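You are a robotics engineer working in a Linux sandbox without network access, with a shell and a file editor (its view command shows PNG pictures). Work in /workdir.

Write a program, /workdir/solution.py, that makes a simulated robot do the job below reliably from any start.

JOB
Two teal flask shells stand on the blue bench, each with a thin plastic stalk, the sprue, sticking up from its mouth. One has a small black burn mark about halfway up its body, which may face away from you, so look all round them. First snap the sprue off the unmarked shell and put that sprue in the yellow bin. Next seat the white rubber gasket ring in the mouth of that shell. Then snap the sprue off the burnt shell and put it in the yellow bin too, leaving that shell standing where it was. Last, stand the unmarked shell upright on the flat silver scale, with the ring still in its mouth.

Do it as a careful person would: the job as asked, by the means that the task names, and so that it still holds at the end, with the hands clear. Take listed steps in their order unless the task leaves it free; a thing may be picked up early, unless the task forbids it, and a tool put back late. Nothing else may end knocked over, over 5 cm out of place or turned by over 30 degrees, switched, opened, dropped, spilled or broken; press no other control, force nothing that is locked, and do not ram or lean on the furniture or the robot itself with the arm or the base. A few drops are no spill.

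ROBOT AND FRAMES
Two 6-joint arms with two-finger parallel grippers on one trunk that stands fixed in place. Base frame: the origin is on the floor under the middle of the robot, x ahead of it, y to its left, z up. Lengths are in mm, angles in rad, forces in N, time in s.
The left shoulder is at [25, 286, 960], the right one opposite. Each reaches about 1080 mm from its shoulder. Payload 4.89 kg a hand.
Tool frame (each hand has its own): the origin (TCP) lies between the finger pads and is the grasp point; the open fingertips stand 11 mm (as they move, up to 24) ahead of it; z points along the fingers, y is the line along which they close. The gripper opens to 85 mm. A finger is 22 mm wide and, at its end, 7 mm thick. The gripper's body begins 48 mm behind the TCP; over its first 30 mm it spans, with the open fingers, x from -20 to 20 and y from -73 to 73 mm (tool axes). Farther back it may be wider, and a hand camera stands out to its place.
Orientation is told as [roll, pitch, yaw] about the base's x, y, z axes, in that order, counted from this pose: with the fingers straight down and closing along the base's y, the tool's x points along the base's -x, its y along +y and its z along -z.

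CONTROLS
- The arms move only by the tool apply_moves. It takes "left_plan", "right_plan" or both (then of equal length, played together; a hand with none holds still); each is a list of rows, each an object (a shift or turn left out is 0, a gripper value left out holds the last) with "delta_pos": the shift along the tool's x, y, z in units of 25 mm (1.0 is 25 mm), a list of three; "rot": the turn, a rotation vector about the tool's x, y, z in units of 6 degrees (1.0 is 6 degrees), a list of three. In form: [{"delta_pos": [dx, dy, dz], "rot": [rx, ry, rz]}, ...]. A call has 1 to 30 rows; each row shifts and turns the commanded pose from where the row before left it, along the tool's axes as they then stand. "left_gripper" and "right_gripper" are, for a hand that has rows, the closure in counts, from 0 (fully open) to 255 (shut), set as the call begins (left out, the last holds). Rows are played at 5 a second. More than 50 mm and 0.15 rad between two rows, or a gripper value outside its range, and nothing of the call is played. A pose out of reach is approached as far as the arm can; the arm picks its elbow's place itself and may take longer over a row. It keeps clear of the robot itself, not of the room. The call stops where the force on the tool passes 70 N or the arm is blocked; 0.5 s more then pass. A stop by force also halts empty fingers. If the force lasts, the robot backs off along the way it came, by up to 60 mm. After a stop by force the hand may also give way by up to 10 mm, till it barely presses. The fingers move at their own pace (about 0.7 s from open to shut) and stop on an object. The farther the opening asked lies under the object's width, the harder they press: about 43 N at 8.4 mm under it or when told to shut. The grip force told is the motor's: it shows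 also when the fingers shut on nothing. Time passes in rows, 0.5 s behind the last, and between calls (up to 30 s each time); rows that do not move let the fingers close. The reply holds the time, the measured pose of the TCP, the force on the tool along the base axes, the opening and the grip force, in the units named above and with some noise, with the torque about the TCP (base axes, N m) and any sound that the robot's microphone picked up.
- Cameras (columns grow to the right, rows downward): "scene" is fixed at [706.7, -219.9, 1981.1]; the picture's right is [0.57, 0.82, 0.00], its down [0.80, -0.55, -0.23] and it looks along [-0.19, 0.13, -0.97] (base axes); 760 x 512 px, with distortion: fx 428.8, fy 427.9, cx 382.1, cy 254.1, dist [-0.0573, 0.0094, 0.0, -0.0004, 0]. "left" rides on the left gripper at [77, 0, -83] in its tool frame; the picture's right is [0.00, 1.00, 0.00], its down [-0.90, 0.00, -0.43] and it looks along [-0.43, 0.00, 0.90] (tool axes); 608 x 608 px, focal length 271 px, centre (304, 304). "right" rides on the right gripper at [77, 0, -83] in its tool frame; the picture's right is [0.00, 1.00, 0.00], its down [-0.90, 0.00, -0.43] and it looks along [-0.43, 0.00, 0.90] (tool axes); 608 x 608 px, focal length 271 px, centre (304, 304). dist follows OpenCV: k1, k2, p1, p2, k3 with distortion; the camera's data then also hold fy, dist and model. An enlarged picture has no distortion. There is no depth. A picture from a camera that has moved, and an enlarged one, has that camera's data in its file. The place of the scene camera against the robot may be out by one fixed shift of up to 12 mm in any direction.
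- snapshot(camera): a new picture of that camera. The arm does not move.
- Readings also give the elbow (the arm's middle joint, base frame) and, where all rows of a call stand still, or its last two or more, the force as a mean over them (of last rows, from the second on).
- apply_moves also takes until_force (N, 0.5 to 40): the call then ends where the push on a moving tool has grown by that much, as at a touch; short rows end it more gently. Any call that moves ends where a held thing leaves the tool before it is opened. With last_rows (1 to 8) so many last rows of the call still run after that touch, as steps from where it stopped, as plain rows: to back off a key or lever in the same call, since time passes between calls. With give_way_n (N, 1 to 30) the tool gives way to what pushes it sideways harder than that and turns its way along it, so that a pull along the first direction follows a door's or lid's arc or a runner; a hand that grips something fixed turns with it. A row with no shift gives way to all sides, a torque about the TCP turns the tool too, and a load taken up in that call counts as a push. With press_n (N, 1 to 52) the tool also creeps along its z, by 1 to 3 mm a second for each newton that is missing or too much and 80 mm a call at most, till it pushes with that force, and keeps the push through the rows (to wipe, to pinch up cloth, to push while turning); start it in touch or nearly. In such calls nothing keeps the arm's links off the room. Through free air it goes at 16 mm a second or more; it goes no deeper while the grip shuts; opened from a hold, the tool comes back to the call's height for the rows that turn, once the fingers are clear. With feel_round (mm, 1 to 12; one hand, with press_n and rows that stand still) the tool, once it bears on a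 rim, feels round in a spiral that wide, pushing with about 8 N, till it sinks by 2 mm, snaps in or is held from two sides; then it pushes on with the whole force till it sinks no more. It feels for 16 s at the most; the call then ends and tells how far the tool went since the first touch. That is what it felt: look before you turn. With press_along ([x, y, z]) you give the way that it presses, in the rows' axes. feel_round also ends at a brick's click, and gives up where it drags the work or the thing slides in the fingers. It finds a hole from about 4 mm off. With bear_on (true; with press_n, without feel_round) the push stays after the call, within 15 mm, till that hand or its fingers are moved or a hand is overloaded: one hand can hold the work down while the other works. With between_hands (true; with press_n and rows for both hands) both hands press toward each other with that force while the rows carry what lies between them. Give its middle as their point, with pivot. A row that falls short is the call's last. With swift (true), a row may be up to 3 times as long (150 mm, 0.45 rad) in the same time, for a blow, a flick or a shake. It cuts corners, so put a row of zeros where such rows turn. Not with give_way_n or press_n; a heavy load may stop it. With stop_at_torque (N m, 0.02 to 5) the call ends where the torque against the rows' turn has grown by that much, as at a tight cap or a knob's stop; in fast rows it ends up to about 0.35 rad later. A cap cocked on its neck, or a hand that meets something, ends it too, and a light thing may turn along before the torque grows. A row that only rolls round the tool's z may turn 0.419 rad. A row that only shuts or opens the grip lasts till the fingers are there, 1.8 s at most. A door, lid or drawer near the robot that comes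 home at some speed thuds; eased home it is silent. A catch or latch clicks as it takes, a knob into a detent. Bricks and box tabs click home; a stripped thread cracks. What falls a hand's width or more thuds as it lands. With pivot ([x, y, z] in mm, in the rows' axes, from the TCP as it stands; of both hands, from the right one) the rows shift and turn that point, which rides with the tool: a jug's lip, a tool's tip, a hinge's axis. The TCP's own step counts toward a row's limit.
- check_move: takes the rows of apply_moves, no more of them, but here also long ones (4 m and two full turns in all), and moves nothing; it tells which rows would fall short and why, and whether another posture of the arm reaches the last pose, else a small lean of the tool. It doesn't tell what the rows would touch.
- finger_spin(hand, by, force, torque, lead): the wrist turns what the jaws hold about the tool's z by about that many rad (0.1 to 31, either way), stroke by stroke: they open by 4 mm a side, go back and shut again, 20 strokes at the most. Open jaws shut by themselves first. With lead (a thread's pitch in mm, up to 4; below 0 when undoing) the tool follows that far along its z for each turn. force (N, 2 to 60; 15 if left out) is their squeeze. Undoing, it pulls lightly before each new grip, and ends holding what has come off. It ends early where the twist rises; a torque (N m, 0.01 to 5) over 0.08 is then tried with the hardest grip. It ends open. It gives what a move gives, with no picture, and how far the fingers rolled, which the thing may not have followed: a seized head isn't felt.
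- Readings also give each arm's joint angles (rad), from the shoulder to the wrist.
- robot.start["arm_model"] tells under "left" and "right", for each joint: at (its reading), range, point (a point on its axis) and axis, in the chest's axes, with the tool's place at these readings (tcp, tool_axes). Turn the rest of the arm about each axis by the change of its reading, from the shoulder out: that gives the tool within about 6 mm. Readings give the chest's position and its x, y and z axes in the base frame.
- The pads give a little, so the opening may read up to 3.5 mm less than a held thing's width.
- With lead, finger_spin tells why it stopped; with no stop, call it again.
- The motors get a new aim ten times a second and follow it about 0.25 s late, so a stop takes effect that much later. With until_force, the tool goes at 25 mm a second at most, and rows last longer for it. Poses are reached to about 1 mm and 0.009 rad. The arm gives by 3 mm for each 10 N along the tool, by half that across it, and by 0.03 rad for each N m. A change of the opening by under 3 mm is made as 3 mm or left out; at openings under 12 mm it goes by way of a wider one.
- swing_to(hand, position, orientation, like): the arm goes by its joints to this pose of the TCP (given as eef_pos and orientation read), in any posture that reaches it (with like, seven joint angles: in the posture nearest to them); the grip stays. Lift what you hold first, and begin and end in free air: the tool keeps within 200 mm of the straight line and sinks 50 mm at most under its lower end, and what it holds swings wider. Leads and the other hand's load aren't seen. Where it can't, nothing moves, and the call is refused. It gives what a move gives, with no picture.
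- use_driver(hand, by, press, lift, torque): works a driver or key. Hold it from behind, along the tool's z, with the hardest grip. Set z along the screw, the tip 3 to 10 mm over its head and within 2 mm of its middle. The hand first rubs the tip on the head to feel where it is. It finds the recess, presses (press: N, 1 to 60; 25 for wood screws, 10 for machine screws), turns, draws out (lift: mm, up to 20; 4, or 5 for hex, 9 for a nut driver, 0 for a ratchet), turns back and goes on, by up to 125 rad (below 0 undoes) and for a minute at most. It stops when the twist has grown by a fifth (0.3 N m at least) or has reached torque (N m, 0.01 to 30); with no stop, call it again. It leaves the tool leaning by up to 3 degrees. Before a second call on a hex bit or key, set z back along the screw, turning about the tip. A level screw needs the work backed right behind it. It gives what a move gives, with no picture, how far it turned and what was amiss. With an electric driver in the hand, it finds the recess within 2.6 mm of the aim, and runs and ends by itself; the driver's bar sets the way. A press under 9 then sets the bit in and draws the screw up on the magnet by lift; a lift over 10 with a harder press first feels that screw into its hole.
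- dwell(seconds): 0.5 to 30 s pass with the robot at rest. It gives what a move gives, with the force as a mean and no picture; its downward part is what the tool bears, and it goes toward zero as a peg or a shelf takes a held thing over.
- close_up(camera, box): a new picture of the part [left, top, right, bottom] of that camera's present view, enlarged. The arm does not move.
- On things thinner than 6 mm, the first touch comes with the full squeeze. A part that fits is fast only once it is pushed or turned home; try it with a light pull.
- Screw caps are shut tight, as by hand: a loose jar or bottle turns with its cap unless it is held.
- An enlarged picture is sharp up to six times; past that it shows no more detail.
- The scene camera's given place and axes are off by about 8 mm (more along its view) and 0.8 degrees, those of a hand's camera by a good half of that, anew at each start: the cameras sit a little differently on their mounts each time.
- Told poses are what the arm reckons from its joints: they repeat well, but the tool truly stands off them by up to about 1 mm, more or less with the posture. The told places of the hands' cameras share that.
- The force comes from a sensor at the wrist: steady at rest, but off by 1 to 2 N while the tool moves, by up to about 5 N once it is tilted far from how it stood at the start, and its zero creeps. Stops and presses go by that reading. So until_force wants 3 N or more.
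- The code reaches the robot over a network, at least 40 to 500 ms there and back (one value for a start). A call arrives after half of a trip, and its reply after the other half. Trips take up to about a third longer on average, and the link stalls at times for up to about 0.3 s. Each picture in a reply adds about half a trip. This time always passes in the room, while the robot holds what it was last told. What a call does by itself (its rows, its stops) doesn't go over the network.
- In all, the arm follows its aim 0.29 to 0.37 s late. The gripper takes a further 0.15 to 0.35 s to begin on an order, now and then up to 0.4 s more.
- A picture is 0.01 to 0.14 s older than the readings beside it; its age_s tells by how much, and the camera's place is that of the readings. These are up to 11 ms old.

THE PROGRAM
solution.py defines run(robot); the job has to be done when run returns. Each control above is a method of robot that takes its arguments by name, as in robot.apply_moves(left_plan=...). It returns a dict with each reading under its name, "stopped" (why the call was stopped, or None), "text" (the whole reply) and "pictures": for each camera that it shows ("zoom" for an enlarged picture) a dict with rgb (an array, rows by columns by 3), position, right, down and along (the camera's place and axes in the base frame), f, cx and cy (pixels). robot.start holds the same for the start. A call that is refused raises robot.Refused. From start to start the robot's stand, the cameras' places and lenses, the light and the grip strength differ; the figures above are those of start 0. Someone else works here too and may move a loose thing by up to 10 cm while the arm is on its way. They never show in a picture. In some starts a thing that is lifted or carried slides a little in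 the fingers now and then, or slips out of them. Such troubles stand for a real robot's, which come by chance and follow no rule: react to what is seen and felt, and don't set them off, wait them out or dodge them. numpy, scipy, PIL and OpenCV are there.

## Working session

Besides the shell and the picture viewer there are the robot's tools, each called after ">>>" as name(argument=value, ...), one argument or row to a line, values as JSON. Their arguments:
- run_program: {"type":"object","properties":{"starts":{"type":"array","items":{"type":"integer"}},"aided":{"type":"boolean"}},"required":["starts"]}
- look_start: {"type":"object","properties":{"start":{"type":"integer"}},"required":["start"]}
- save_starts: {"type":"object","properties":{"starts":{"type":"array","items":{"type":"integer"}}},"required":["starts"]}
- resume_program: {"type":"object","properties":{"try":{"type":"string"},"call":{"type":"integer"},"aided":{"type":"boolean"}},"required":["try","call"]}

Start 0 reads:
t: 0.0
left_eef_pos: [436.9, 182.4, 1259.5]
left_orientation: [0.0, 0.002, -0.002]
left_ft_force: [0.0, 0.0, 0.0]
left_wrist_torque: [0.0, 0.0, 0.0]
left_gripper_width: 85.1
left_grip_force: 0.0
left_joint angles: [0.257, -0.113, 0.0, 1.375, 1.26, 1.569, 0.255]
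left_elbow: [11.9, 425.1, 1382.0]
right_eef_pos: [340.1, -186.5, 1343.9]
right_orientation: [0.002, 0.0, -0.002]
right_ft_force: [0.0, 0.0, 0.0]
right_wrist_torque: [0.0, 0.0, 0.0]
right_gripper_width: 85.1
right_grip_force: 0.1
right_joint angles: [0.318, -0.218, 0.0, 1.22, 1.004, 1.569, 0.319]
right_elbow: [-29.1, -442.0, 1375.0]
chest position: [-0.0, 0.0, 960.1]
chest axes: [[1.0, -0.0002, 0.0], [0.0002, 1.0, 0.0], [0.0, 0.0, 1.0]]
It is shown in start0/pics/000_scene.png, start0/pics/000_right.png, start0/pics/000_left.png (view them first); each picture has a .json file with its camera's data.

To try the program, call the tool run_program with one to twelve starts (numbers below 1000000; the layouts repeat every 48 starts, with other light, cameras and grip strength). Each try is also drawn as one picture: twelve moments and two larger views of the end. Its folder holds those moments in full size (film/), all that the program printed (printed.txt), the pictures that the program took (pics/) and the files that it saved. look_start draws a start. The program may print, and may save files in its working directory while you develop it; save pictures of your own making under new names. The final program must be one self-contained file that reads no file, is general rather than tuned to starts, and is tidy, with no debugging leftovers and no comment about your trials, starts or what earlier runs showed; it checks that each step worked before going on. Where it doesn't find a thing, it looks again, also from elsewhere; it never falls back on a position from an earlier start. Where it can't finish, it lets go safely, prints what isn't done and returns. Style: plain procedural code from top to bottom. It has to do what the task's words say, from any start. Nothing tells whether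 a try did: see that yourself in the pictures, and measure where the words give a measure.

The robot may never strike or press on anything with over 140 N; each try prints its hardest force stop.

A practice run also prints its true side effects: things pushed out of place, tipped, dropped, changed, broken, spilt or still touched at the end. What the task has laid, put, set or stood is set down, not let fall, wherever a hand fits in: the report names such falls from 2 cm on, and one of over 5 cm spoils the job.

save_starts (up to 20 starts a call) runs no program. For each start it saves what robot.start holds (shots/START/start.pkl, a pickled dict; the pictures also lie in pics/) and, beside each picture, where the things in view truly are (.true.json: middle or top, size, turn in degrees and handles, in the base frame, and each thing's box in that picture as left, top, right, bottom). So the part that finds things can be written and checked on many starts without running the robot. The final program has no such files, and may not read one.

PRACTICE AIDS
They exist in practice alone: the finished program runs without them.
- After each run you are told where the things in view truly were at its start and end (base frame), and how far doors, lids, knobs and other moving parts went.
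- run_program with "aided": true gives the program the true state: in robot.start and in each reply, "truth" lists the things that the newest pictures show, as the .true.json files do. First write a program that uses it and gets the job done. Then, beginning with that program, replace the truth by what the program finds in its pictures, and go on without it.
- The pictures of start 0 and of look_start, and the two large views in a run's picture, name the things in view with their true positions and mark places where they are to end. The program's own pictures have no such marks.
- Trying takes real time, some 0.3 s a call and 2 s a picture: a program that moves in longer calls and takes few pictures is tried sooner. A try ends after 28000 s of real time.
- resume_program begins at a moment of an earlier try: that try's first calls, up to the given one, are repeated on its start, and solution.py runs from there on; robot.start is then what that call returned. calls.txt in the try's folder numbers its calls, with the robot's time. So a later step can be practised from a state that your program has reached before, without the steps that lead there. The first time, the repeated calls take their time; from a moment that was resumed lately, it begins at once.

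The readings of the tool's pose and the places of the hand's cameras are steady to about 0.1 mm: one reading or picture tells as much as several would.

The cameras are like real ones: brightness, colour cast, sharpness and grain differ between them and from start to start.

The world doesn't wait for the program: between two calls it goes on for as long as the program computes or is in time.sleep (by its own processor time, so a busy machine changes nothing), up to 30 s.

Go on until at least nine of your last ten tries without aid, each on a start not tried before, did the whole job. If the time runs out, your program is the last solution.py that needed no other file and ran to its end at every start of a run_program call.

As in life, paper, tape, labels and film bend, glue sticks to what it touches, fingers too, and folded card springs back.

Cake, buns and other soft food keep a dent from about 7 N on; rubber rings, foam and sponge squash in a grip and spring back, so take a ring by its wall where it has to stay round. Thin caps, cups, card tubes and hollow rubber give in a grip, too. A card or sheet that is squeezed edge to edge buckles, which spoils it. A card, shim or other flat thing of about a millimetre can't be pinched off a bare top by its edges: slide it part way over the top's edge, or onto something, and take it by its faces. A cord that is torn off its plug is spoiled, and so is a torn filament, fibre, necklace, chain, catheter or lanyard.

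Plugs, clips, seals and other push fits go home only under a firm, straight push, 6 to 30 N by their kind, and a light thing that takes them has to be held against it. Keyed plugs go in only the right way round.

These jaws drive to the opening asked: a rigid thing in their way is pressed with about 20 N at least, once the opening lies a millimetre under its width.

```bash
cd /workdir; ls -laR . | head -50; cat start0/pics/*.json; nproc; free -g; python3 -c "import sys, cv2, scipy, numpy; print(sys.version, cv2.__version__, scipy.__version__, numpy.__version__)"
```

```text
.:
total 16
drwxr-xr-x  4 agent agent 4096 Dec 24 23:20 .
drwxr-xr-x 22 root  root  4096 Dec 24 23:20 ..
drwxr-xr-x  2 agent agent 4096 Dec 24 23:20 pics
drwxr-xr-x  3 agent agent 4096 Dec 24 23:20 start0

./pics:
total 8
drwxr-xr-x 2 agent agent 4096 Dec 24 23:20 .
drwxr-xr-x 4 agent agent 4096 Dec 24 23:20 ..

./start0:
total 12
drwxr-xr-x 3 agent agent 4096 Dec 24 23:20 .
drwxr-xr-x 4 agent agent 4096 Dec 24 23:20 ..
drwxr-xr-x 2 agent agent 4096 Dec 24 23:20 pics

./start0/pics:
total 1652
drwxr-xr-x 2 agent agent   4096 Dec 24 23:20 .
drwxr-xr-x 3 agent agent   4096 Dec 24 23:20 ..
-rw-r--r-- 1 agent agent    195 Jan  1  1970 000_left.json
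-rw-r--r-- 1 agent agent 558367 Jan  1  1970 000_left.png
-rw-r--r-- 1 agent agent    192 Jan  1  1970 000_right.json
-rw-r--r-- 1 agent agent 537679 Jan  1  1970 000_right.png
-rw-r--r-- 1 agent agent    271 Jan  1  1970 000_scene.json
-rw-r--r-- 1 agent agent 565777 Jan  1  1970 000_scene.png
{"position": [360.5, 183.0, 1342.2], "right": [0.0021, 1.0, -0.0007], "down": [0.9041, -0.0016, 0.4275], "along": [0.4275, -0.0015, -0.9041], "f": 271.0, "cx": 304.0, "cy": 304.0, "age_s": 0.046}{"position": [262.6, -186.6, 1427.5], "right": [0.0019, 1.0, 0.0012], "down": [0.903, -0.0022, 0.4295], "along": [0.4295, 0.0002, -0.903], "f": 271.0, "cx": 304.0, "cy": 304.0, "age_s": 0.052}{"position": [706.7, -219.9, 1981.1], "right": [0.5694, 0.822, 0.0], "down": [0.8004, -0.5544, -0.2282], "along": [-0.1876, 0.1299, -0.9736], "f": 428.8, "cx": 382.1, "cy": 254.1, "fy": 427.9, "dist": [-0.0573, 0.0094, 0.0, -0.0004, 0], "model": "radial", "age_s": 0.104}2
               total        used        free      shared  buff/cache   available
Mem:               3           0           3           0           0           3
Swap:              0           0           0
3.13.15 (main, Aug  5 2026, 12:25:43) [GCC 15.3.0] 4.12.0 1.16.1 2.3.5
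```

View /workdir/start0/pics/000_scene.png

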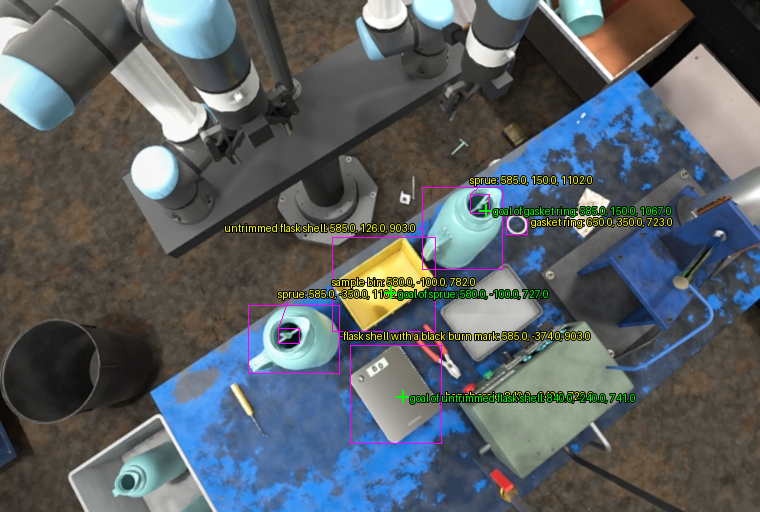

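View /workdir/start0/pics/000_right.png

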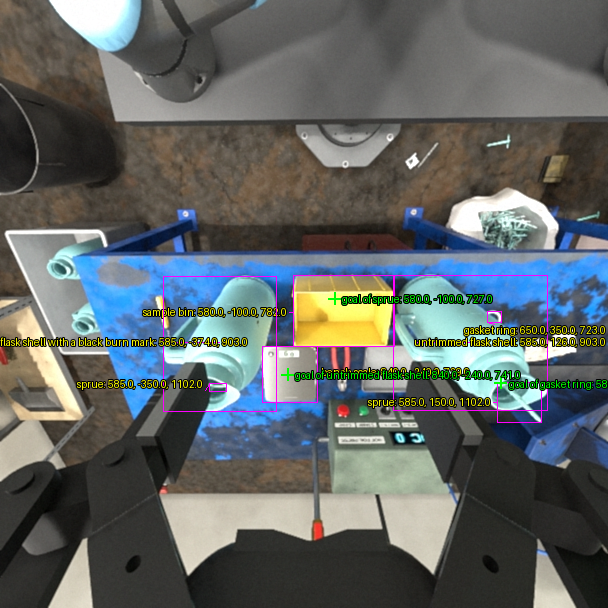

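View /workdir/start0/pics/000_left.png

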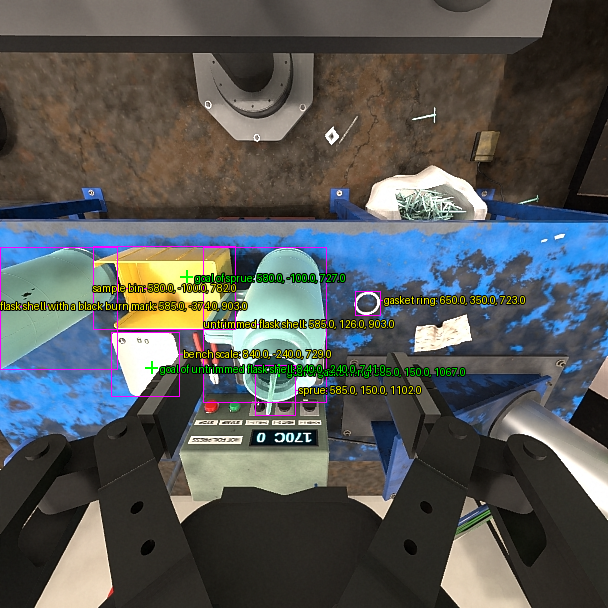

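>>> save_starts(
  starts=[0,1,2,3,4,5,6,7,8,9,10,11,12,13,14,15,16,17,18,19],
)

```text
shots/0: start.pkl, pics/000_scene.true.json, pics/000_right.true.json, pics/000_left.true.json
shots/1: start.pkl, pics/000_scene.true.json, pics/000_right.true.json, pics/000_left.true.json
shots/2: start.pkl, pics/000_scene.true.json, pics/000_right.true.json, pics/000_left.true.json
shots/3: start.pkl, pics/000_scene.true.json, pics/000_right.true.json, pics/000_left.true.json
shots/4: start.pkl, pics/000_scene.true.json, pics/000_right.true.json, pics/000_left.true.json
shots/5: start.pkl, pics/000_scene.true.json, pics/000_right.true.json, pics/000_left.true.json
shots/6: start.pkl, pics/000_scene.true.json, pics/000_right.true.json, pics/000_left.true.json
shots/7: start.pkl, pics/000_scene.true.json, pics/000_right.true.json, pics/000_left.true.json
shots/8: start.pkl, pics/000_scene.true.json, pics/000_right.true.json, pics/000_left.true.json
shots/9: start.pkl, pics/000_scene.true.json, pics/000_right.true.json, pics/000_left.true.json
shots/10: start.pkl, pics/000_scene.true.json, pics/000_right.true.json, pics/000_left.true.json
shots/11: start.pkl, pics/000_scene.true.json, pics/000_right.true.json, pics/000_left.true.json
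shots/12: start.pkl, pics/000_scene.true.json, pics/000_right.true.json, pics/000_left.true.json
shots/13: start.pkl, pics/000_scene.true.json, pics/000_right.true.json, pics/000_left.true.json
shots/14: start.pkl, pics/000_scene.true.json, pics/000_right.true.json, pics/000_left.true.json
shots/15: start.pkl, pics/000_scene.true.json, pics/000_right.true.json, pics/000_left.true.json
shots/16: start.pkl, pics/000_scene.true.json, pics/000_right.true.json, pics/000_left.true.json
shots/17: start.pkl, pics/000_scene.true.json, pics/000_right.true.json, pics/000_left.true.json
shots/18: start.pkl, pics/000_scene.true.json, pics/000_right.true.json, pics/000_left.true.json
shots/19: start.pkl, pics/000_scene.true.json, pics/000_right.true.json, pics/000_left.true.json
```

>>> look_start(
  start=1,
)

```text
t: 0.0
left_eef_pos: [355.4, 157.0, 1318.5]
left_orientation: [0.002, -0.002, -0.002]
left_ft_force: [0.0, 0.0, 0.0]
left_wrist_torque: [0.0, 0.0, 0.0]
left_gripper_width: 85.2
left_grip_force: 0.1
left_joint angles: [0.384, -0.178, 0.0, 1.265, 1.089, 1.573, 0.382]
left_elbow: [-11.8, 442.0, 1378.1]
right_eef_pos: [440.9, -174.6, 1260.0]
right_orientation: [0.0, 0.002, -0.002]
right_ft_force: [0.0, 0.0, 0.0]
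right_wrist_torque: [0.0, 0.0, 0.0]
right_gripper_width: 85.2
right_grip_force: 0.1
right_joint angles: [0.272, -0.094, 0.0, 1.356, 1.26, 1.571, 0.272]
right_elbow: [19.0, -424.0, 1382.9]
chest position: [0.0, 0.1, 960.3]
chest axes: [[1.0, -0.0002, 0.0], [0.0002, 1.0, 0.0], [0.0, 0.0, 1.0]]
pictures: runs/002_start1/pics/000_scene.png, runs/002_start1/pics/000_right.png, runs/002_start1/pics/000_left.png
```

```bash
cd /workdir; ls shots/0 shots/0/pics; cat shots/0/pics/000_scene.true.json; echo; python3 -c "
import pickle
s=pickle.load(open('shots/0/start.pkl','rb'))
for k,v in s.items():
    if k=='pictures':
        for c,p in v.items(): print(c,{a:(b if a!='rgb' else b.shape) for a,b in p.items()})
    else: print(repr(k),v)
"
```

```text
shots/0:
pics
start.pkl

shots/0/pics:
000_left.json
000_left.png
000_left.true.json
000_right.json
000_right.png
000_right.true.json
000_scene.json
000_scene.png
000_scene.true.json
{"time_s": 0.0, "things": [{"name": "untrimmed flask shell", "centre": [585.0, 126.0, 903.0], "size": [203.0, 151.0, 365.0], "yaw": -90.0, "tilt": 0, "foot_top_z": [720.0, 1085.0], "box": [422, 187, 502, 269]}, {"name": "sprue", "centre": [585.0, 150.0, 1102.0], "size": [53.0, 7.0, 79.0], "yaw": -90.0, "tilt": 0, "foot_top_z": [1062.0, 1141.0], "box": [470, 194, 489, 213]}, {"name": "sample bin", "centre": [580.0, -100.0, 782.0], "size": [150.0, 235.0, 125.0], "yaw": 0.0, "tilt": 0, "foot_top_z": [720.0, 845.0], "handles": [[580.0, -215.0, 785.0]], "box": [332, 237, 435, 331]}, {"name": "gasket ring", "centre": [650.0, 350.0, 723.0], "corners": [[679.0, 363.0, 723.0], [637.0, 378.0, 724.0], [622.0, 336.0, 723.0], [664.0, 321.0, 723.0]], "top_z": 727.0, "box": [506, 215, 527, 234]}, {"name": "shell", "top": [585.0, 150.0, 1067.0], "size": [63.0, 63.0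], "yaw": -90.0}, {"name": "flask shell with a black burn mark", "centre": [585.0, -374.0, 903.0], "size": [203.0, 151.0, 365.0], "yaw": -90.0, "tilt": 0, "foot_top_z": [720.0, 1085.0], "box": [248, 305, 339, 373]}, {"name": "sprue", "centre": [585.0, -350.0, 1102.0], "size": [53.0, 7.0, 79.0], "yaw": -90.0, "tilt": 0, "foot_top_z": [1062.0, 1141.0], "box": [278, 328, 299, 343]}, {"name": "bench scale", "centre": [840.0, -240.0, 729.0], "size": [170.0, 220.0, 18.0], "yaw": -90.0, "tilt": 0, "foot_top_z": [720.0, 738.0], "box": [350, 345, 441, 443]}]}
'stopped' None
'text' t: 0.0
left_eef_pos: [436.9, 182.4, 1259.5]
left_orientation: [0.0, 0.002, -0.002]
left_ft_force: [0.0, 0.0, 0.0]
left_wrist_torque: [0.0, 0.0, 0.0]
left_gripper_width: 85.1
left_grip_force: 0.0
left_joint angles: [0.257, -0.113, 0.0, 1.375, 1.26, 1.569, 0.255]
left_elbow: [11.9, 425.1, 1382.0]
right_eef_pos: [340.1, -186.5, 1343.9]
right_orientation: [0.002, 0.0, -0.002]
right_ft_force: [0.0, 0.0, 0.0]
right_wrist_torque: [0.0, 0.0, 0.0]
right_gripper_width: 85.1
right_grip_force: 0.1
right_joint angles: [0.318, -0.218, 0.0, 1.22, 1.004, 1.569, 0.319]
right_elbow: [-29.1, -442.0, 1375.0]
chest position: [-0.0, 0.0, 960.1]
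chest axes: [[1.0, -0.0002, 0.0], [0.0002, 1.0, 0.0], [0.0, 0.0, 1.0]]
't' 0.0
'left_eef_pos' [436.9, 182.4, 1259.5]
'left_orientation' [0.0, 0.002, -0.002]
'left_ft_force' [0.0, 0.0, 0.0]
'left_wrist_torque' [0.0, 0.0, 0.0]
'left_gripper_width' 85.1
'left_grip_force' 0.0
'left_joint angles' [0.257, -0.113, 0.0, 1.375, 1.26, 1.569, 0.255]
'left_elbow' [11.9, 425.1, 1382.0]
'right_eef_pos' [340.1, -186.5, 1343.9]
'right_orientation' [0.002, 0.0, -0.002]
'right_ft_force' [0.0, 0.0, 0.0]
'right_wrist_torque' [0.0, 0.0, 0.0]
'right_gripper_width' 85.1
'right_grip_force' 0.1
'right_joint angles' [0.318, -0.218, 0.0, 1.22, 1.004, 1.569, 0.319]
'right_elbow' [-29.1, -442.0, 1375.0]
'chest position' [-0.0, 0.0, 960.1]
'chest axes' [[1.0, -0.0002, 0.0], [0.0002, 1.0, 0.0], [0.0, 0.0, 1.0]]
scene {'position': array([ 706.7, -219.9, 1981.1]), 'right': array([0.5694, 0.822 , 0.    ]), 'down': array([ 0.8004, -0.5544, -0.2282]), 'along': array([-0.1876,  0.1299, -0.9736]), 'f': 428.8, 'cx': 382.1, 'cy': 254.1, 'fy': 427.9, 'dist': array([-0.0573,  0.0094,  0.    , -0.0004,  0.    ]), 'model': 'radial', 'age_s': 0.104, 'rgb': (512, 760, 3)}
right {'position': array([ 262.6, -186.6, 1427.5]), 'right': array([0.0019, 1.    , 0.0012]), 'down': array([ 0.903 , -0.0022,  0.4295]), 'along': array([ 4.295e-01,  2.000e-04, -9.030e-01]), 'f': 271.0, 'cx': 304.0, 'cy': 304.0, 'age_s': 0.052, 'rgb': (608, 608, 3)}
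left {'position': array([ 360.5,  183. , 1342.2]), 'right': array([ 2.1e-03,  1.0e+00, -7.0e-04]), 'down': array([ 0.9041, -0.0016,  0.4275]), 'along': array([ 0.4275, -0.0015, -0.9041]), 'f': 271.0, 'cx': 304.0, 'cy': 304.0, 'age_s': 0.046, 'rgb': (608, 608, 3)}
'arm_model' {'left': {'at': [0.25604, -0.1138, 0.0, 1.37514, 1.25995, 1.56957, 0.25464], 'range': [[-2.96706, 2.96706], [-1.65806, 1.95477], [0.0, 0.0], [0.03491, 2.86234], [-1.15192, 4.76475], [-2.96706, 2.96706], [-3.05433, 3.05433]], 'point': [[60.0, 420.0, 0.0], [25.1, 286.5, 0.0], [25.1, 286.5, 0.0], [11.6, 425.4, 422.3], [372.8, 330.9, 541.6], [340.6, 208.0, 541.6], [437.2, 182.6, 441.4]], 'axis': [[0.0, 0.0, -1.0], [0.2533, 0.9674, 0.0], [0.0, 0.0, 0.0], [0.2533, 0.9674, 0.0], [-0.2533, -0.9674, 0.0], [0.9674, -0.2533, -0.0015], [0.0018, 0.0008, 1.0]], 'slides': [False, False, False, False, False, False, False], 'tcp': [436.9, 182.5, 299.4], 'tool_axes': [[-1.0, 0.0013, 0.0018], [0.0013, 1.0, -0.0008], [-0.0018, -0.0008, -1.0]]}, 'right': {'at': [0.31835, -0.21729, 0.0, 1.22033, 1.00374, 1.56992, 0.31922], 'range': [[-2.96706, 2.96706], [-1.65806, 1.95477], [0.0, 0.0], [0.03491, 2.86234], [-1.15192, 4.76475], [-2.96706, 2.96706], [-3.05433, 3.05433]], 'point': [[60.0, -420.0, 0.0], [16.8, -288.9, 0.0], [16.8, -288.9, 0.0], [-29.2, -442.0, 415.0], [284.6, -338.6, 625.8], [244.9, -218.0, 625.8], [339.9, -186.6, 525.9]], 'axis': [[0.0, 0.0, 1.0], [-0.3129, 0.9498, 0.0], [0.0, 0.0, 0.0], [-0.3129, 0.9498, 0.0], [0.3129, -0.9498, 0.0], [-0.9498, -0.3129, -0.0009], [0.0006, 0.0012, -1.0]], 'slides': [False, False, False, False, False, False, False], 'tcp': [340.0, -186.4, 383.9], 'tool_axes': [[-1.0, 0.001, -0.0006], [0.001, 1.0, 0.0012], [0.0006, 0.0012, -1.0]]}}
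```

>>> save_starts(
  starts=[20,21,22,23,24,25,26,27,28,29,30,31,32,33,34,35],
)

```text
shots/20: start.pkl, pics/000_scene.true.json, pics/000_right.true.json, pics/000_left.true.json
shots/21: start.pkl, pics/000_scene.true.json, pics/000_right.true.json, pics/000_left.true.json
shots/22: start.pkl, pics/000_scene.true.json, pics/000_right.true.json, pics/000_left.true.json
shots/23: start.pkl, pics/000_scene.true.json, pics/000_right.true.json, pics/000_left.true.json
shots/24: start.pkl, pics/000_scene.true.json, pics/000_right.true.json, pics/000_left.true.json
shots/25: start.pkl, pics/000_scene.true.json, pics/000_right.true.json, pics/000_left.true.json
shots/26: start.pkl, pics/000_scene.true.json, pics/000_right.true.json, pics/000_left.true.json
shots/27: start.pkl, pics/000_scene.true.json, pics/000_right.true.json, pics/000_left.true.json
shots/28: start.pkl, pics/000_scene.true.json, pics/000_right.true.json, pics/000_left.true.json
shots/29: start.pkl, pics/000_scene.true.json, pics/000_right.true.json, pics/000_left.true.json
shots/30: start.pkl, pics/000_scene.true.json, pics/000_right.true.json, pics/000_left.true.json
shots/31: start.pkl, pics/000_scene.true.json, pics/000_right.true.json, pics/000_left.true.json
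shots/32: start.pkl, pics/000_scene.true.json, pics/000_right.true.json, pics/000_left.true.json
shots/33: start.pkl, pics/000_scene.true.json, pics/000_right.true.json, pics/000_left.true.json
shots/34: start.pkl, pics/000_scene.true.json, pics/000_right.true.json, pics/000_left.true.json
shots/35: start.pkl, pics/000_scene.true.json, pics/000_right.true.json, pics/000_left.true.json
```

```bash
cd /workdir; python3 -c "
import json,pickle
for i in range(36):
    T={}
    print('---',i)
    s=pickle.load(open(f'shots/{i}/start.pkl','rb'))
    print('  cam',s['pictures']['scene']['position'],s['pictures']['scene']['along'],s['pictures']['scene']['f'],s['pictures']['scene']['rgb'].shape,'chest',s['chest position'], s['pictures']['left']['f'])
    seen=[]
    for c in ['scene','left','right']:
        for t in json.load(open(f'shots/{i}/pics/000_{c}.true.json'))['things']:
            k=(t['name'],tuple(t.get('centre',t.get('top'))))
            if k in seen: continue
            seen.append(k)
            print('  ',c[0],t['name'][:22],t.get('centre',t.get('top')),t.get('size'),t.get('yaw'),t.get('foot_top_z'))
" > /tmp/all.txt; head -130 /tmp/all.txt
```

```text
--- 0
  cam [ 706.7 -219.9 1981.1] [-0.1876  0.1299 -0.9736] 428.8 (512, 760, 3) chest [-0.0, 0.0, 960.1] 271.0
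   s untrimmed flask shell [585.0, 126.0, 903.0] [203.0, 151.0, 365.0] -90.0 [720.0, 1085.0]
   s sprue [585.0, 150.0, 1102.0] [53.0, 7.0, 79.0] -90.0 [1062.0, 1141.0]
   s sample bin [580.0, -100.0, 782.0] [150.0, 235.0, 125.0] 0.0 [720.0, 845.0]
   s gasket ring [650.0, 350.0, 723.0] None None None
   s shell [585.0, 150.0, 1067.0] [63.0, 63.0] -90.0 None
   s flask shell with a bla [585.0, -374.0, 903.0] [203.0, 151.0, 365.0] -90.0 [720.0, 1085.0]
   s sprue [585.0, -350.0, 1102.0] [53.0, 7.0, 79.0] -90.0 [1062.0, 1141.0]
   s bench scale [840.0, -240.0, 729.0] [170.0, 220.0, 18.0] -90.0 [720.0, 738.0]
--- 1
  cam [ 619.2 -167.  1983.4] [-0.1111  0.1181 -0.9868] 459.2 (512, 760, 3) chest [0.0, 0.1, 960.3] 271.0
   s untrimmed flask shell [585.0, 176.0, 903.0] [203.0, 151.0, 365.0] -90.0 [720.0, 1085.0]
   s sprue [585.0, 200.0, 1102.0] [53.0, 7.0, 79.0] -90.0 [1062.0, 1141.0]
   s sample bin [580.0, -50.0, 782.0] [150.0, 235.0, 125.0] 0.0 [720.0, 845.0]
   s gasket ring [650.0, 400.0, 723.0] None None None
   s shell [585.0, 200.0, 1067.0] [63.0, 63.0] -90.0 None
   s flask shell with a bla [585.0, -324.0, 903.0] [203.0, 151.0, 365.0] -90.0 [720.0, 1085.0]
   s sprue [585.0, -300.0, 1102.0] [53.0, 7.0, 79.0] -90.0 [1062.0, 1141.0]
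   s bench scale [840.0, -190.0, 729.0] [170.0, 220.0, 18.0] -90.0 [720.0, 738.0]
--- 2
  cam [ 732.1 -129.5 1988.1] [-0.1459  0.0409 -0.9885] 487.6 (512, 760, 3) chest [0.1, -0.0, 960.0] 271.0
   s untrimmed flask shell [635.0, 176.0, 903.0] [203.0, 151.0, 365.0] -90.0 [720.0, 1085.0]
   s sprue [635.0, 200.0, 1102.0] [53.0, 7.0, 79.0] -90.0 [1062.0, 1141.0]
   s sample bin [630.0, -50.0, 782.0] [150.0, 235.0, 125.0] 0.0 [720.0, 845.0]
   s gasket ring [700.0, 400.0, 723.0] None None None
   s shell [635.0, 200.0, 1067.0] [63.0, 63.0] -90.0 None
   s flask shell with a bla [635.0, -324.0, 903.0] [203.0, 151.0, 365.0] -90.0 [720.0, 1085.0]
   s sprue [635.0, -300.0, 1102.0] [53.0, 7.0, 79.0] -90.0 [1062.0, 1141.0]
   s bench scale [890.0, -190.0, 729.0] [170.0, 220.0, 18.0] -90.0 [720.0, 738.0]
--- 3
  cam [ 664.5  409.8 1920.2] [-0.0699 -0.3403 -0.9377] 477.0 (512, 760, 3) chest [0.1, -0.1, 960.1] 271.0
   s untrimmed flask shell [635.0, 226.0, 903.0] [203.0, 151.0, 365.0] -90.0 [720.0, 1085.0]
   s sprue [635.0, 250.0, 1102.0] [53.0, 7.0, 79.0] -90.0 [1062.0, 1141.0]
   s sample bin [630.0, 0.0, 782.0] [150.0, 235.0, 125.0] 0.0 [720.0, 845.0]
   s gasket ring [700.0, 450.0, 723.0] None None None
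   s shell [635.0, 250.0, 1067.0] [63.0, 63.0] -90.0 None
   s flask shell with a bla [635.0, -274.0, 903.0] [203.0, 151.0, 365.0] -90.0 [720.0, 1085.0]
   s sprue [635.0, -250.0, 1102.0] [53.0, 7.0, 79.0] -90.0 [1062.0, 1141.0]
   s bench scale [890.0, -140.0, 729.0] [170.0, 220.0, 18.0] -90.0 [720.0, 738.0]
--- 4
  cam [ 721.7 -168.9 1989.9] [-0.153   0.0824 -0.9848] 442.5 (512, 760, 3) chest [-0.1, 0.1, 960.0] 271.0
   s untrimmed flask shell [635.0, 126.0, 903.0] [203.0, 151.0, 365.0] -90.0 [720.0, 1085.0]
   s sprue [635.0, 150.0, 1102.0] [53.0, 7.0, 79.0] -90.0 [1062.0, 1141.0]
   s sample bin [630.0, -100.0, 782.0] [150.0, 235.0, 125.0] 0.0 [720.0, 845.0]
   s gasket ring [700.0, 350.0, 723.0] None None None
   s shell [635.0, 150.0, 1067.0] [63.0, 63.0] -90.0 None
   s flask shell with a bla [635.0, -374.0, 903.0] [203.0, 151.0, 365.0] -90.0 [720.0, 1085.0]
   s sprue [635.0, -350.0, 1102.0] [53.0, 7.0, 79.0] -90.0 [1062.0, 1141.0]
   s bench scale [890.0, -240.0, 729.0] [170.0, 220.0, 18.0] -90.0 [720.0, 738.0]
--- 5
  cam [ 448.4  264.9 1916.7] [ 0.0879 -0.3424 -0.9354] 482.6 (512, 760, 3) chest [0.2, -0.1, 960.0] 271.0
   s untrimmed flask shell [585.0, 126.0, 903.0] [203.0, 151.0, 365.0] -90.0 [720.0, 1085.0]
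   s sprue [585.0, 150.0, 1102.0] [53.0, 7.0, 79.0] -90.0 [1062.0, 1141.0]
   s sample bin [580.0, -100.0, 782.0] [150.0, 235.0, 125.0] 0.0 [720.0, 845.0]
   s gasket ring [650.0, 350.0, 723.0] None None None
   s shell [585.0, 150.0, 1067.0] [63.0, 63.0] -90.0 None
   s flask shell with a bla [585.0, -374.0, 903.0] [203.0, 151.0, 365.0] -90.0 [720.0, 1085.0]
   s sprue [585.0, -350.0, 1102.0] [53.0, 7.0, 79.0] -90.0 [1062.0, 1141.0]
   s bench scale [840.0, -240.0, 729.0] [170.0, 220.0, 18.0] -90.0 [720.0, 738.0]
--- 6
  cam [ 751.  -115.8 1984.4] [-0.1971  0.0678 -0.978 ] 467.9 (512, 760, 3) chest [-0.0, -0.1, 960.1] 271.0
   s untrimmed flask shell [585.0, 176.0, 903.0] [203.0, 151.0, 365.0] -90.0 [720.0, 1085.0]
   s sprue [585.0, 200.0, 1102.0] [53.0, 7.0, 79.0] -90.0 [1062.0, 1141.0]
   s sample bin [580.0, -50.0, 782.0] [150.0, 235.0, 125.0] 0.0 [720.0, 845.0]
   s gasket ring [650.0, 400.0, 723.0] None None None
   s shell [585.0, 200.0, 1067.0] [63.0, 63.0] -90.0 None
   s flask shell with a bla [585.0, -324.0, 903.0] [203.0, 151.0, 365.0] -90.0 [720.0, 1085.0]
   s sprue [585.0, -300.0, 1102.0] [53.0, 7.0, 79.0] -90.0 [1062.0, 1141.0]
   s bench scale [840.0, -190.0, 729.0] [170.0, 220.0, 18.0] -90.0 [720.0, 738.0]
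--- 7
  cam [ 729.6  348.7 1923.9] [-0.131  -0.317  -0.9393] 484.8 (512, 760, 3) chest [0.0, -0.1, 960.1] 271.0
   s untrimmed flask shell [635.0, 176.0, 903.0] [203.0, 151.0, 365.0] -90.0 [720.0, 1085.0]
   s sprue [635.0, 200.0, 1102.0] [53.0, 7.0, 79.0] -90.0 [1062.0, 1141.0]
   s sample bin [630.0, -50.0, 782.0] [150.0, 235.0, 125.0] 0.0 [720.0, 845.0]
   s gasket ring [700.0, 400.0, 723.0] None None None
   s shell [635.0, 200.0, 1067.0] [63.0, 63.0] -90.0 None
   s flask shell with a bla [635.0, -324.0, 903.0] [203.0, 151.0, 365.0] -90.0 [720.0, 1085.0]
   s sprue [635.0, -300.0, 1102.0] [53.0, 7.0, 79.0] -90.0 [1062.0, 1141.0]
   s bench scale [890.0, -190.0, 729.0] [170.0, 220.0, 18.0] -90.0 [720.0, 738.0]
--- 8
  cam [ 541.4  -25.6 1985.1] [ 0.056   0.0186 -0.9983] 601.5 (512, 760, 3) chest [-0.1, -0.1, 960.0] 271.0
   s untrimmed flask shell [635.0, 226.0, 903.0] [203.0, 151.0, 365.0] -90.0 [720.0, 1085.0]
   s sprue [635.0, 250.0, 1102.0] [53.0, 7.0, 79.0] -90.0 [1062.0, 1141.0]
   s sample bin [630.0, 0.0, 782.0] [150.0, 235.0, 125.0] 0.0 [720.0, 845.0]
   s gasket ring [700.0, 450.0, 723.0] None None None
   s shell [635.0, 250.0, 1067.0] [63.0, 63.0] -90.0 None
   s flask shell with a bla [635.0, -274.0, 903.0] [203.0, 151.0, 365.0] -90.0 [720.0, 1085.0]
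   s sprue [635.0, -250.0, 1102.0] [53.0, 7.0, 79.0] -90.0 [1062.0, 1141.0]
   s bench scale [890.0, -140.0, 729.0] [170.0, 220.0, 18.0] -90.0 [720.0, 738.0]
--- 9
  cam [ 699.3 -173.7 1989.8] [-0.1262  0.0851 -0.9883] 445.2 (512, 760, 3) chest [-0.0, 0.0, 960.0] 271.0
   s untrimmed flask shell [635.0, 126.0, 903.0] [203.0, 151.0, 365.0] -90.0 [720.0, 1085.0]
   s sprue [635.0, 150.0, 1102.0] [53.0, 7.0, 79.0] -90.0 [1062.0, 1141.0]
   s sample bin [630.0, -100.0, 782.0] [150.0, 235.0, 125.0] 0.0 [720.0, 845.0]
   s gasket ring [700.0, 350.0, 723.0] None None None
   s shell [635.0, 150.0, 1067.0] [63.0, 63.0] -90.0 None
   s flask shell with a bla [635.0, -374.0, 903.0] [203.0, 151.0, 365.0] -90.0 [720.0, 1085.0]
   s sprue [635.0, -350.0, 1102.0] [53.0, 7.0, 79.0] -90.0 [1062.0, 1141.0]
   s bench scale [890.0, -240.0, 729.0] [170.0, 220.0, 18.0] -90.0 [720.0, 738.0]
--- 10
  cam [ 475.1 -211.9 1969.4] [ 0.0812  0.1774 -0.9808] 496.8 (512, 760, 3) chest [0.1, -0.0, 959.8] 271.0
   s untrimmed flask shell [585.0, 126.0, 903.0] [203.0, 151.0, 365.0] -90.0 [720.0, 1085.0]
   s sprue [585.0, 150.0, 1102.0] [53.0, 7.0, 79.0] -90.0 [1062.0, 1141.0]
   s sample bin [580.0, -100.0, 782.0] [150.0, 235.0, 125.0] 0.0 [720.0, 845.0]
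   s gasket ring [650.0, 350.0, 723.0] None None None
   s shell [585.0, 150.0, 1067.0] [63.0, 63.0] -90.0 None
   s flask shell with a bla [585.0, -374.0, 903.0] [203.0, 151.0, 365.0] -90.0 [720.0, 1085.0]
   s sprue [585.0, -350.0, 1102.0] [53.0, 7.0, 79.0] -90.0 [1062.0, 1141.0]
   s bench scale [840.0, -240.0, 729.0] [170.0, 220.0, 18.0] -90.0 [720.0, 738.0]
--- 11
  cam [ 612.6 -104.8 1991.3] [-0.0267  0.046  -0.9986] 487.8 (512, 760, 3) chest [-0.1, -0.0, 959.9] 271.0
   s untrimmed flask shell [585.0, 176.0, 903.0] [203.0, 151.0, 365.0] -90.0 [720.0, 1085.0]
   s sprue [585.0, 200.0, 1102.0] [53.0, 7.0, 79.0] -90.0 [1062.0, 1141.0]
   s sample bin [580.0, -50.0, 782.0] [150.0, 235.0, 125.0] 0.0 [720.0, 845.0]
   s gasket ring [650.0, 400.0, 723.0] None None None
   s shell [585.0, 200.0, 1067.0] [63.0, 63.0] -90.0 None
   s flask shell with a bla [585.0, -324.0, 903.0] [203.0, 151.0, 365.0] -90.0 [720.0, 1085.0]
   s sprue [585.0, -300.0, 1102.0] [53.0, 7.0, 79.0] -90.0 [1062.0, 1141.0]
   s bench scale [840.0, -190.0, 729.0] [170.0, 220.0, 18.0] -90.0 [720.0, 738.0]
--- 12
  cam [ 683.9 -260.2 2322.5] [-0.0706  0.1393 -0.9877] 653.8 (512, 760, 3) chest [0.0, -0.2, 960.1] 271.0
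   s untrimmed flask shell [635.0, 176.0, 903.0] [203.0, 151.0, 365.0] -90.0 [720.0, 1085.0]
   s sprue [635.0, 200.0, 1102.0] [53.0, 7.0, 79.0] -90.0 [1062.0, 1141.0]
   s sample bin [630.0, -50.0, 782.0] [150.0, 235.0, 125.0] 0.0 [720.0, 845.0]
   s gasket ring [700.0, 400.0, 723.0] None None None
   s shell [635.0, 200.0, 1067.0] [63.0, 63.0] -90.0 None
   s flask shell with a bla [635.0, -324.0, 903.0] [203.0, 151.0, 365.0] -90.0 [720.0, 1085.0]
   s sprue [635.0, -300.0, 1102.0] [53.0, 7.0, 79.0] -90.0 [1062.0, 1141.0]
   s bench scale [890.0, -190.0, 729.0] [170.0, 220.0, 18.0] -90.0 [720.0, 738.0]
```

```bash
cd /workdir; mkdir -p dev; python3 -c "
import cv2,pickle,numpy as np
for g in range(4):
    ims=[]
    for i in range(g*9,g*9+9):
        s=pickle.load(open(f'shots/{i}/start.pkl','rb'))
        im=cv2.resize(s['pictures']['scene']['rgb'][:,:,::-1],(660,445),interpolation=cv2.INTER_AREA).copy()
        cv2.putText(im,str(i),(5,25),0,1,(0,0,255),2)
        ims.append(im)
    cv2.imwrite(f'dev/m{g}.png',np.vstack([np.hstack(ims[r*3:r*3+3]) for r in range(3)]))
"
```

```text
(no output)
```

View /workdir/dev/m0.png

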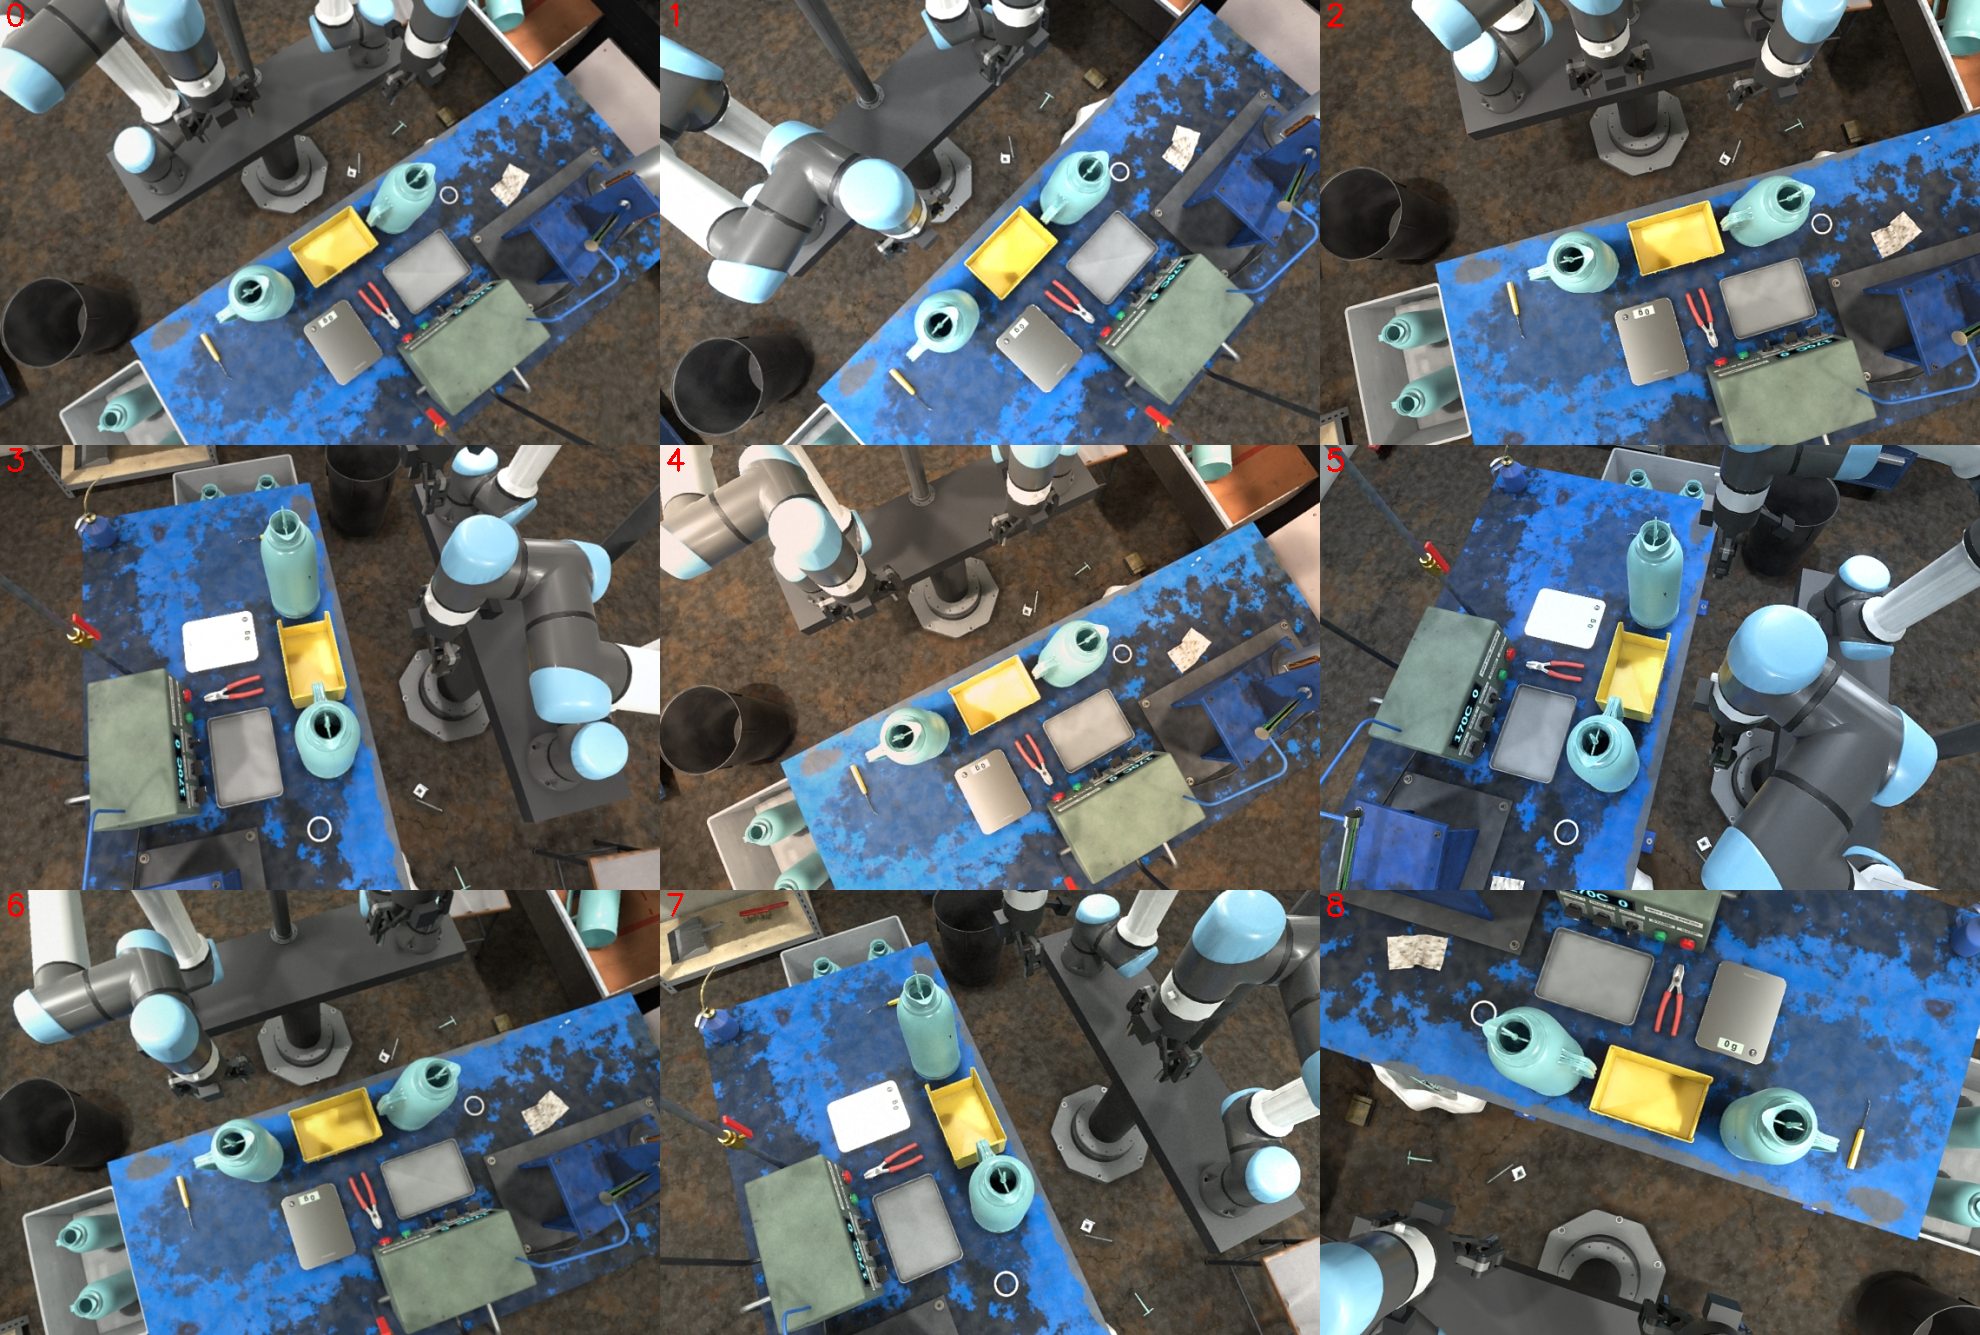

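```bash
cd /workdir; python3 -c "
import json,pickle
for i in range(36):
    s=pickle.load(open(f'shots/{i}/start.pkl','rb'))
    seen=[];o=[]
    for c in ['scene','left','right']:
        for t in json.load(open(f'shots/{i}/pics/000_{c}.true.json'))['things']:
            k=(t['name'],tuple(t.get('centre',t.get('top'))))
            if k in seen or t['name']=='shell': continue
            seen.append(k)
            o.append(f\"{t['name'][:6]}{[int(v) for v in k[1][:2]]}{'' if t.get('yaw') is None else int(t['yaw'])}\".replace(' ',''))
    print(i,' '.join(o))
"
python3 -c "
import pickle,numpy as np
L=[];R=[]
for i in range(36):
    s=pickle.load(open(f'/workdir/shots/{i}/start.pkl','rb'))
    L.append(s['left_eef_pos']+s['left_orientation']);R.append(s['right_eef_pos']+s['right_orientation'])
for A in (L,R): print(np.min(A,0),np.max(A,0))
"
```

```text
0 untrim[585,126]-90 sprue[585,150]-90 sample[580,-100]0 gasket[650,350] flask[585,-374]-90 sprue[585,-350]-90 bench[840,-240]-90
1 untrim[585,176]-90 sprue[585,200]-90 sample[580,-50]0 gasket[650,400] flask[585,-324]-90 sprue[585,-300]-90 bench[840,-190]-90
2 untrim[635,176]-90 sprue[635,200]-90 sample[630,-50]0 gasket[700,400] flask[635,-324]-90 sprue[635,-300]-90 bench[890,-190]-90
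3 untrim[635,226]-90 sprue[635,250]-90 sample[630,0]0 gasket[700,450] flask[635,-274]-90 sprue[635,-250]-90 bench[890,-140]-90
4 untrim[635,126]-90 sprue[635,150]-90 sample[630,-100]0 gasket[700,350] flask[635,-374]-90 sprue[635,-350]-90 bench[890,-240]-90
5 untrim[585,126]-90 sprue[585,150]-90 sample[580,-100]0 gasket[650,350] flask[585,-374]-90 sprue[585,-350]-90 bench[840,-240]-90
6 untrim[585,176]-90 sprue[585,200]-90 sample[580,-50]0 gasket[650,400] flask[585,-324]-90 sprue[585,-300]-90 bench[840,-190]-90
7 untrim[635,176]-90 sprue[635,200]-90 sample[630,-50]0 gasket[700,400] flask[635,-324]-90 sprue[635,-300]-90 bench[890,-190]-90
8 untrim[635,226]-90 sprue[635,250]-90 sample[630,0]0 gasket[700,450] flask[635,-274]-90 sprue[635,-250]-90 bench[890,-140]-90
9 untrim[635,126]-90 sprue[635,150]-90 sample[630,-100]0 gasket[700,350] flask[635,-374]-90 sprue[635,-350]-90 bench[890,-240]-90
10 untrim[585,126]-90 sprue[585,150]-90 sample[580,-100]0 gasket[650,350] flask[585,-374]-90 sprue[585,-350]-90 bench[840,-240]-90
11 untrim[585,176]-90 sprue[585,200]-90 sample[580,-50]0 gasket[650,400] flask[585,-324]-90 sprue[585,-300]-90 bench[840,-190]-90
12 untrim[635,176]-90 sprue[635,200]-90 sample[630,-50]0 gasket[700,400] flask[635,-324]-90 sprue[635,-300]-90 bench[890,-190]-90
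13 untrim[635,226]-90 sprue[635,250]-90 sample[630,0]0 gasket[700,450] flask[635,-274]-90 sprue[635,-250]-90 bench[890,-140]-90
14 untrim[635,126]-90 sprue[635,150]-90 sample[630,-100]0 gasket[700,350] flask[635,-374]-90 sprue[635,-350]-90 bench[890,-240]-90
15 untrim[585,126]-90 sprue[585,150]-90 sample[580,-100]0 gasket[650,350] flask[585,-374]-90 sprue[585,-350]-90 bench[840,-240]-90
16 untrim[585,176]-90 sprue[585,200]-90 sample[580,-50]0 gasket[650,400] flask[585,-324]-90 sprue[585,-300]-90 bench[840,-190]-90
17 untrim[635,176]-90 sprue[635,200]-90 sample[630,-50]0 gasket[700,400] flask[635,-324]-90 sprue[635,-300]-90 bench[890,-190]-90
18 untrim[635,226]-90 sprue[635,250]-90 sample[630,0]0 gasket[700,450] flask[635,-274]-90 sprue[635,-250]-90 bench[890,-140]-90
19 untrim[635,126]-90 sprue[635,150]-90 sample[630,-100]0 gasket[700,350] flask[635,-374]-90 sprue[635,-350]-90 bench[890,-240]-90
20 untrim[585,126]-90 sprue[585,150]-90 sample[580,-100]0 gasket[650,350] flask[585,-374]-90 sprue[585,-350]-90 bench[840,-240]-90
21 untrim[585,176]-90 sprue[585,200]-90 sample[580,-50]0 gasket[650,400] flask[585,-324]-90 sprue[585,-300]-90 bench[840,-190]-90
22 untrim[635,176]-90 sprue[635,200]-90 sample[630,-50]0 gasket[700,400] flask[635,-324]-90 sprue[635,-300]-90 bench[890,-190]-90
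23 untrim[635,226]-90 sprue[635,250]-90 sample[630,0]0 gasket[700,450] flask[635,-274]-90 sprue[635,-250]-90 bench[890,-140]-90
24 untrim[635,126]-90 sprue[635,150]-90 sample[630,-100]0 gasket[700,350] flask[635,-374]-90 sprue[635,-350]-90 bench[890,-240]-90
25 untrim[585,126]-90 sprue[585,150]-90 sample[580,-100]0 gasket[650,350] flask[585,-374]-90 sprue[585,-350]-90 bench[840,-240]-90
26 untrim[585,176]-90 sprue[585,200]-90 sample[580,-50]0 gasket[650,400] flask[585,-324]-90 sprue[585,-300]-90 bench[840,-190]-90
27 untrim[635,176]-90 sprue[635,200]-90 sample[630,-50]0 gasket[700,400] flask[635,-324]-90 sprue[635,-300]-90 bench[890,-190]-90
28 untrim[635,226]-90 sprue[635,250]-90 sample[630,0]0 gasket[700,450] flask[635,-274]-90 sprue[635,-250]-90 bench[890,-140]-90
29 untrim[635,126]-90 sprue[635,150]-90 sample[630,-100]0 gasket[700,350] flask[635,-374]-90 sprue[635,-350]-90 bench[890,-240]-90
30 untrim[585,176]-90 sprue[585,200]-90 sample[580,-50]0 gasket[650,400] flask[585,-324]-90 sprue[585,-300]-90 bench[840,-190]-90
31 untrim[635,176]-90 sprue[635,200]-90 sample[630,-50]0 gasket[700,400] flask[635,-324]-90 sprue[635,-300]-90 bench[890,-190]-90
32 untrim[635,226]-90 sprue[635,250]-90 sample[630,0]0 gasket[700,450] flask[635,-274]-90 sprue[635,-250]-90 bench[890,-140]-90
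33 untrim[635,126]-90 sprue[635,150]-90 sample[630,-100]0 gasket[700,350] flask[635,-374]-90 sprue[635,-350]-90 bench[890,-240]-90
34 untrim[585,176]-90 sprue[585,200]-90 sample[580,-50]0 gasket[650,400] flask[585,-324]-90 sprue[585,-300]-90 bench[840,-190]-90
35 untrim[635,176]-90 sprue[635,200]-90 sample[630,-50]0 gasket[700,400] flask[635,-324]-90 sprue[635,-300]-90 bench[890,-190]-90
[ 3.3220e+02  8.8000e+01  1.2261e+03 -2.0000e-03 -2.0000e-03 -2.0000e-03] [4.9720e+02 2.5920e+02 1.3345e+03 3.0000e-03 2.0000e-03 1.0000e-03]
[ 3.3180e+02 -2.6230e+02  1.2265e+03 -2.0000e-03 -3.0000e-03 -2.0000e-03] [ 4.9940e+02 -1.1720e+02  1.3439e+03  4.0000e-03  2.0000e-03  2.0000e-03]
```

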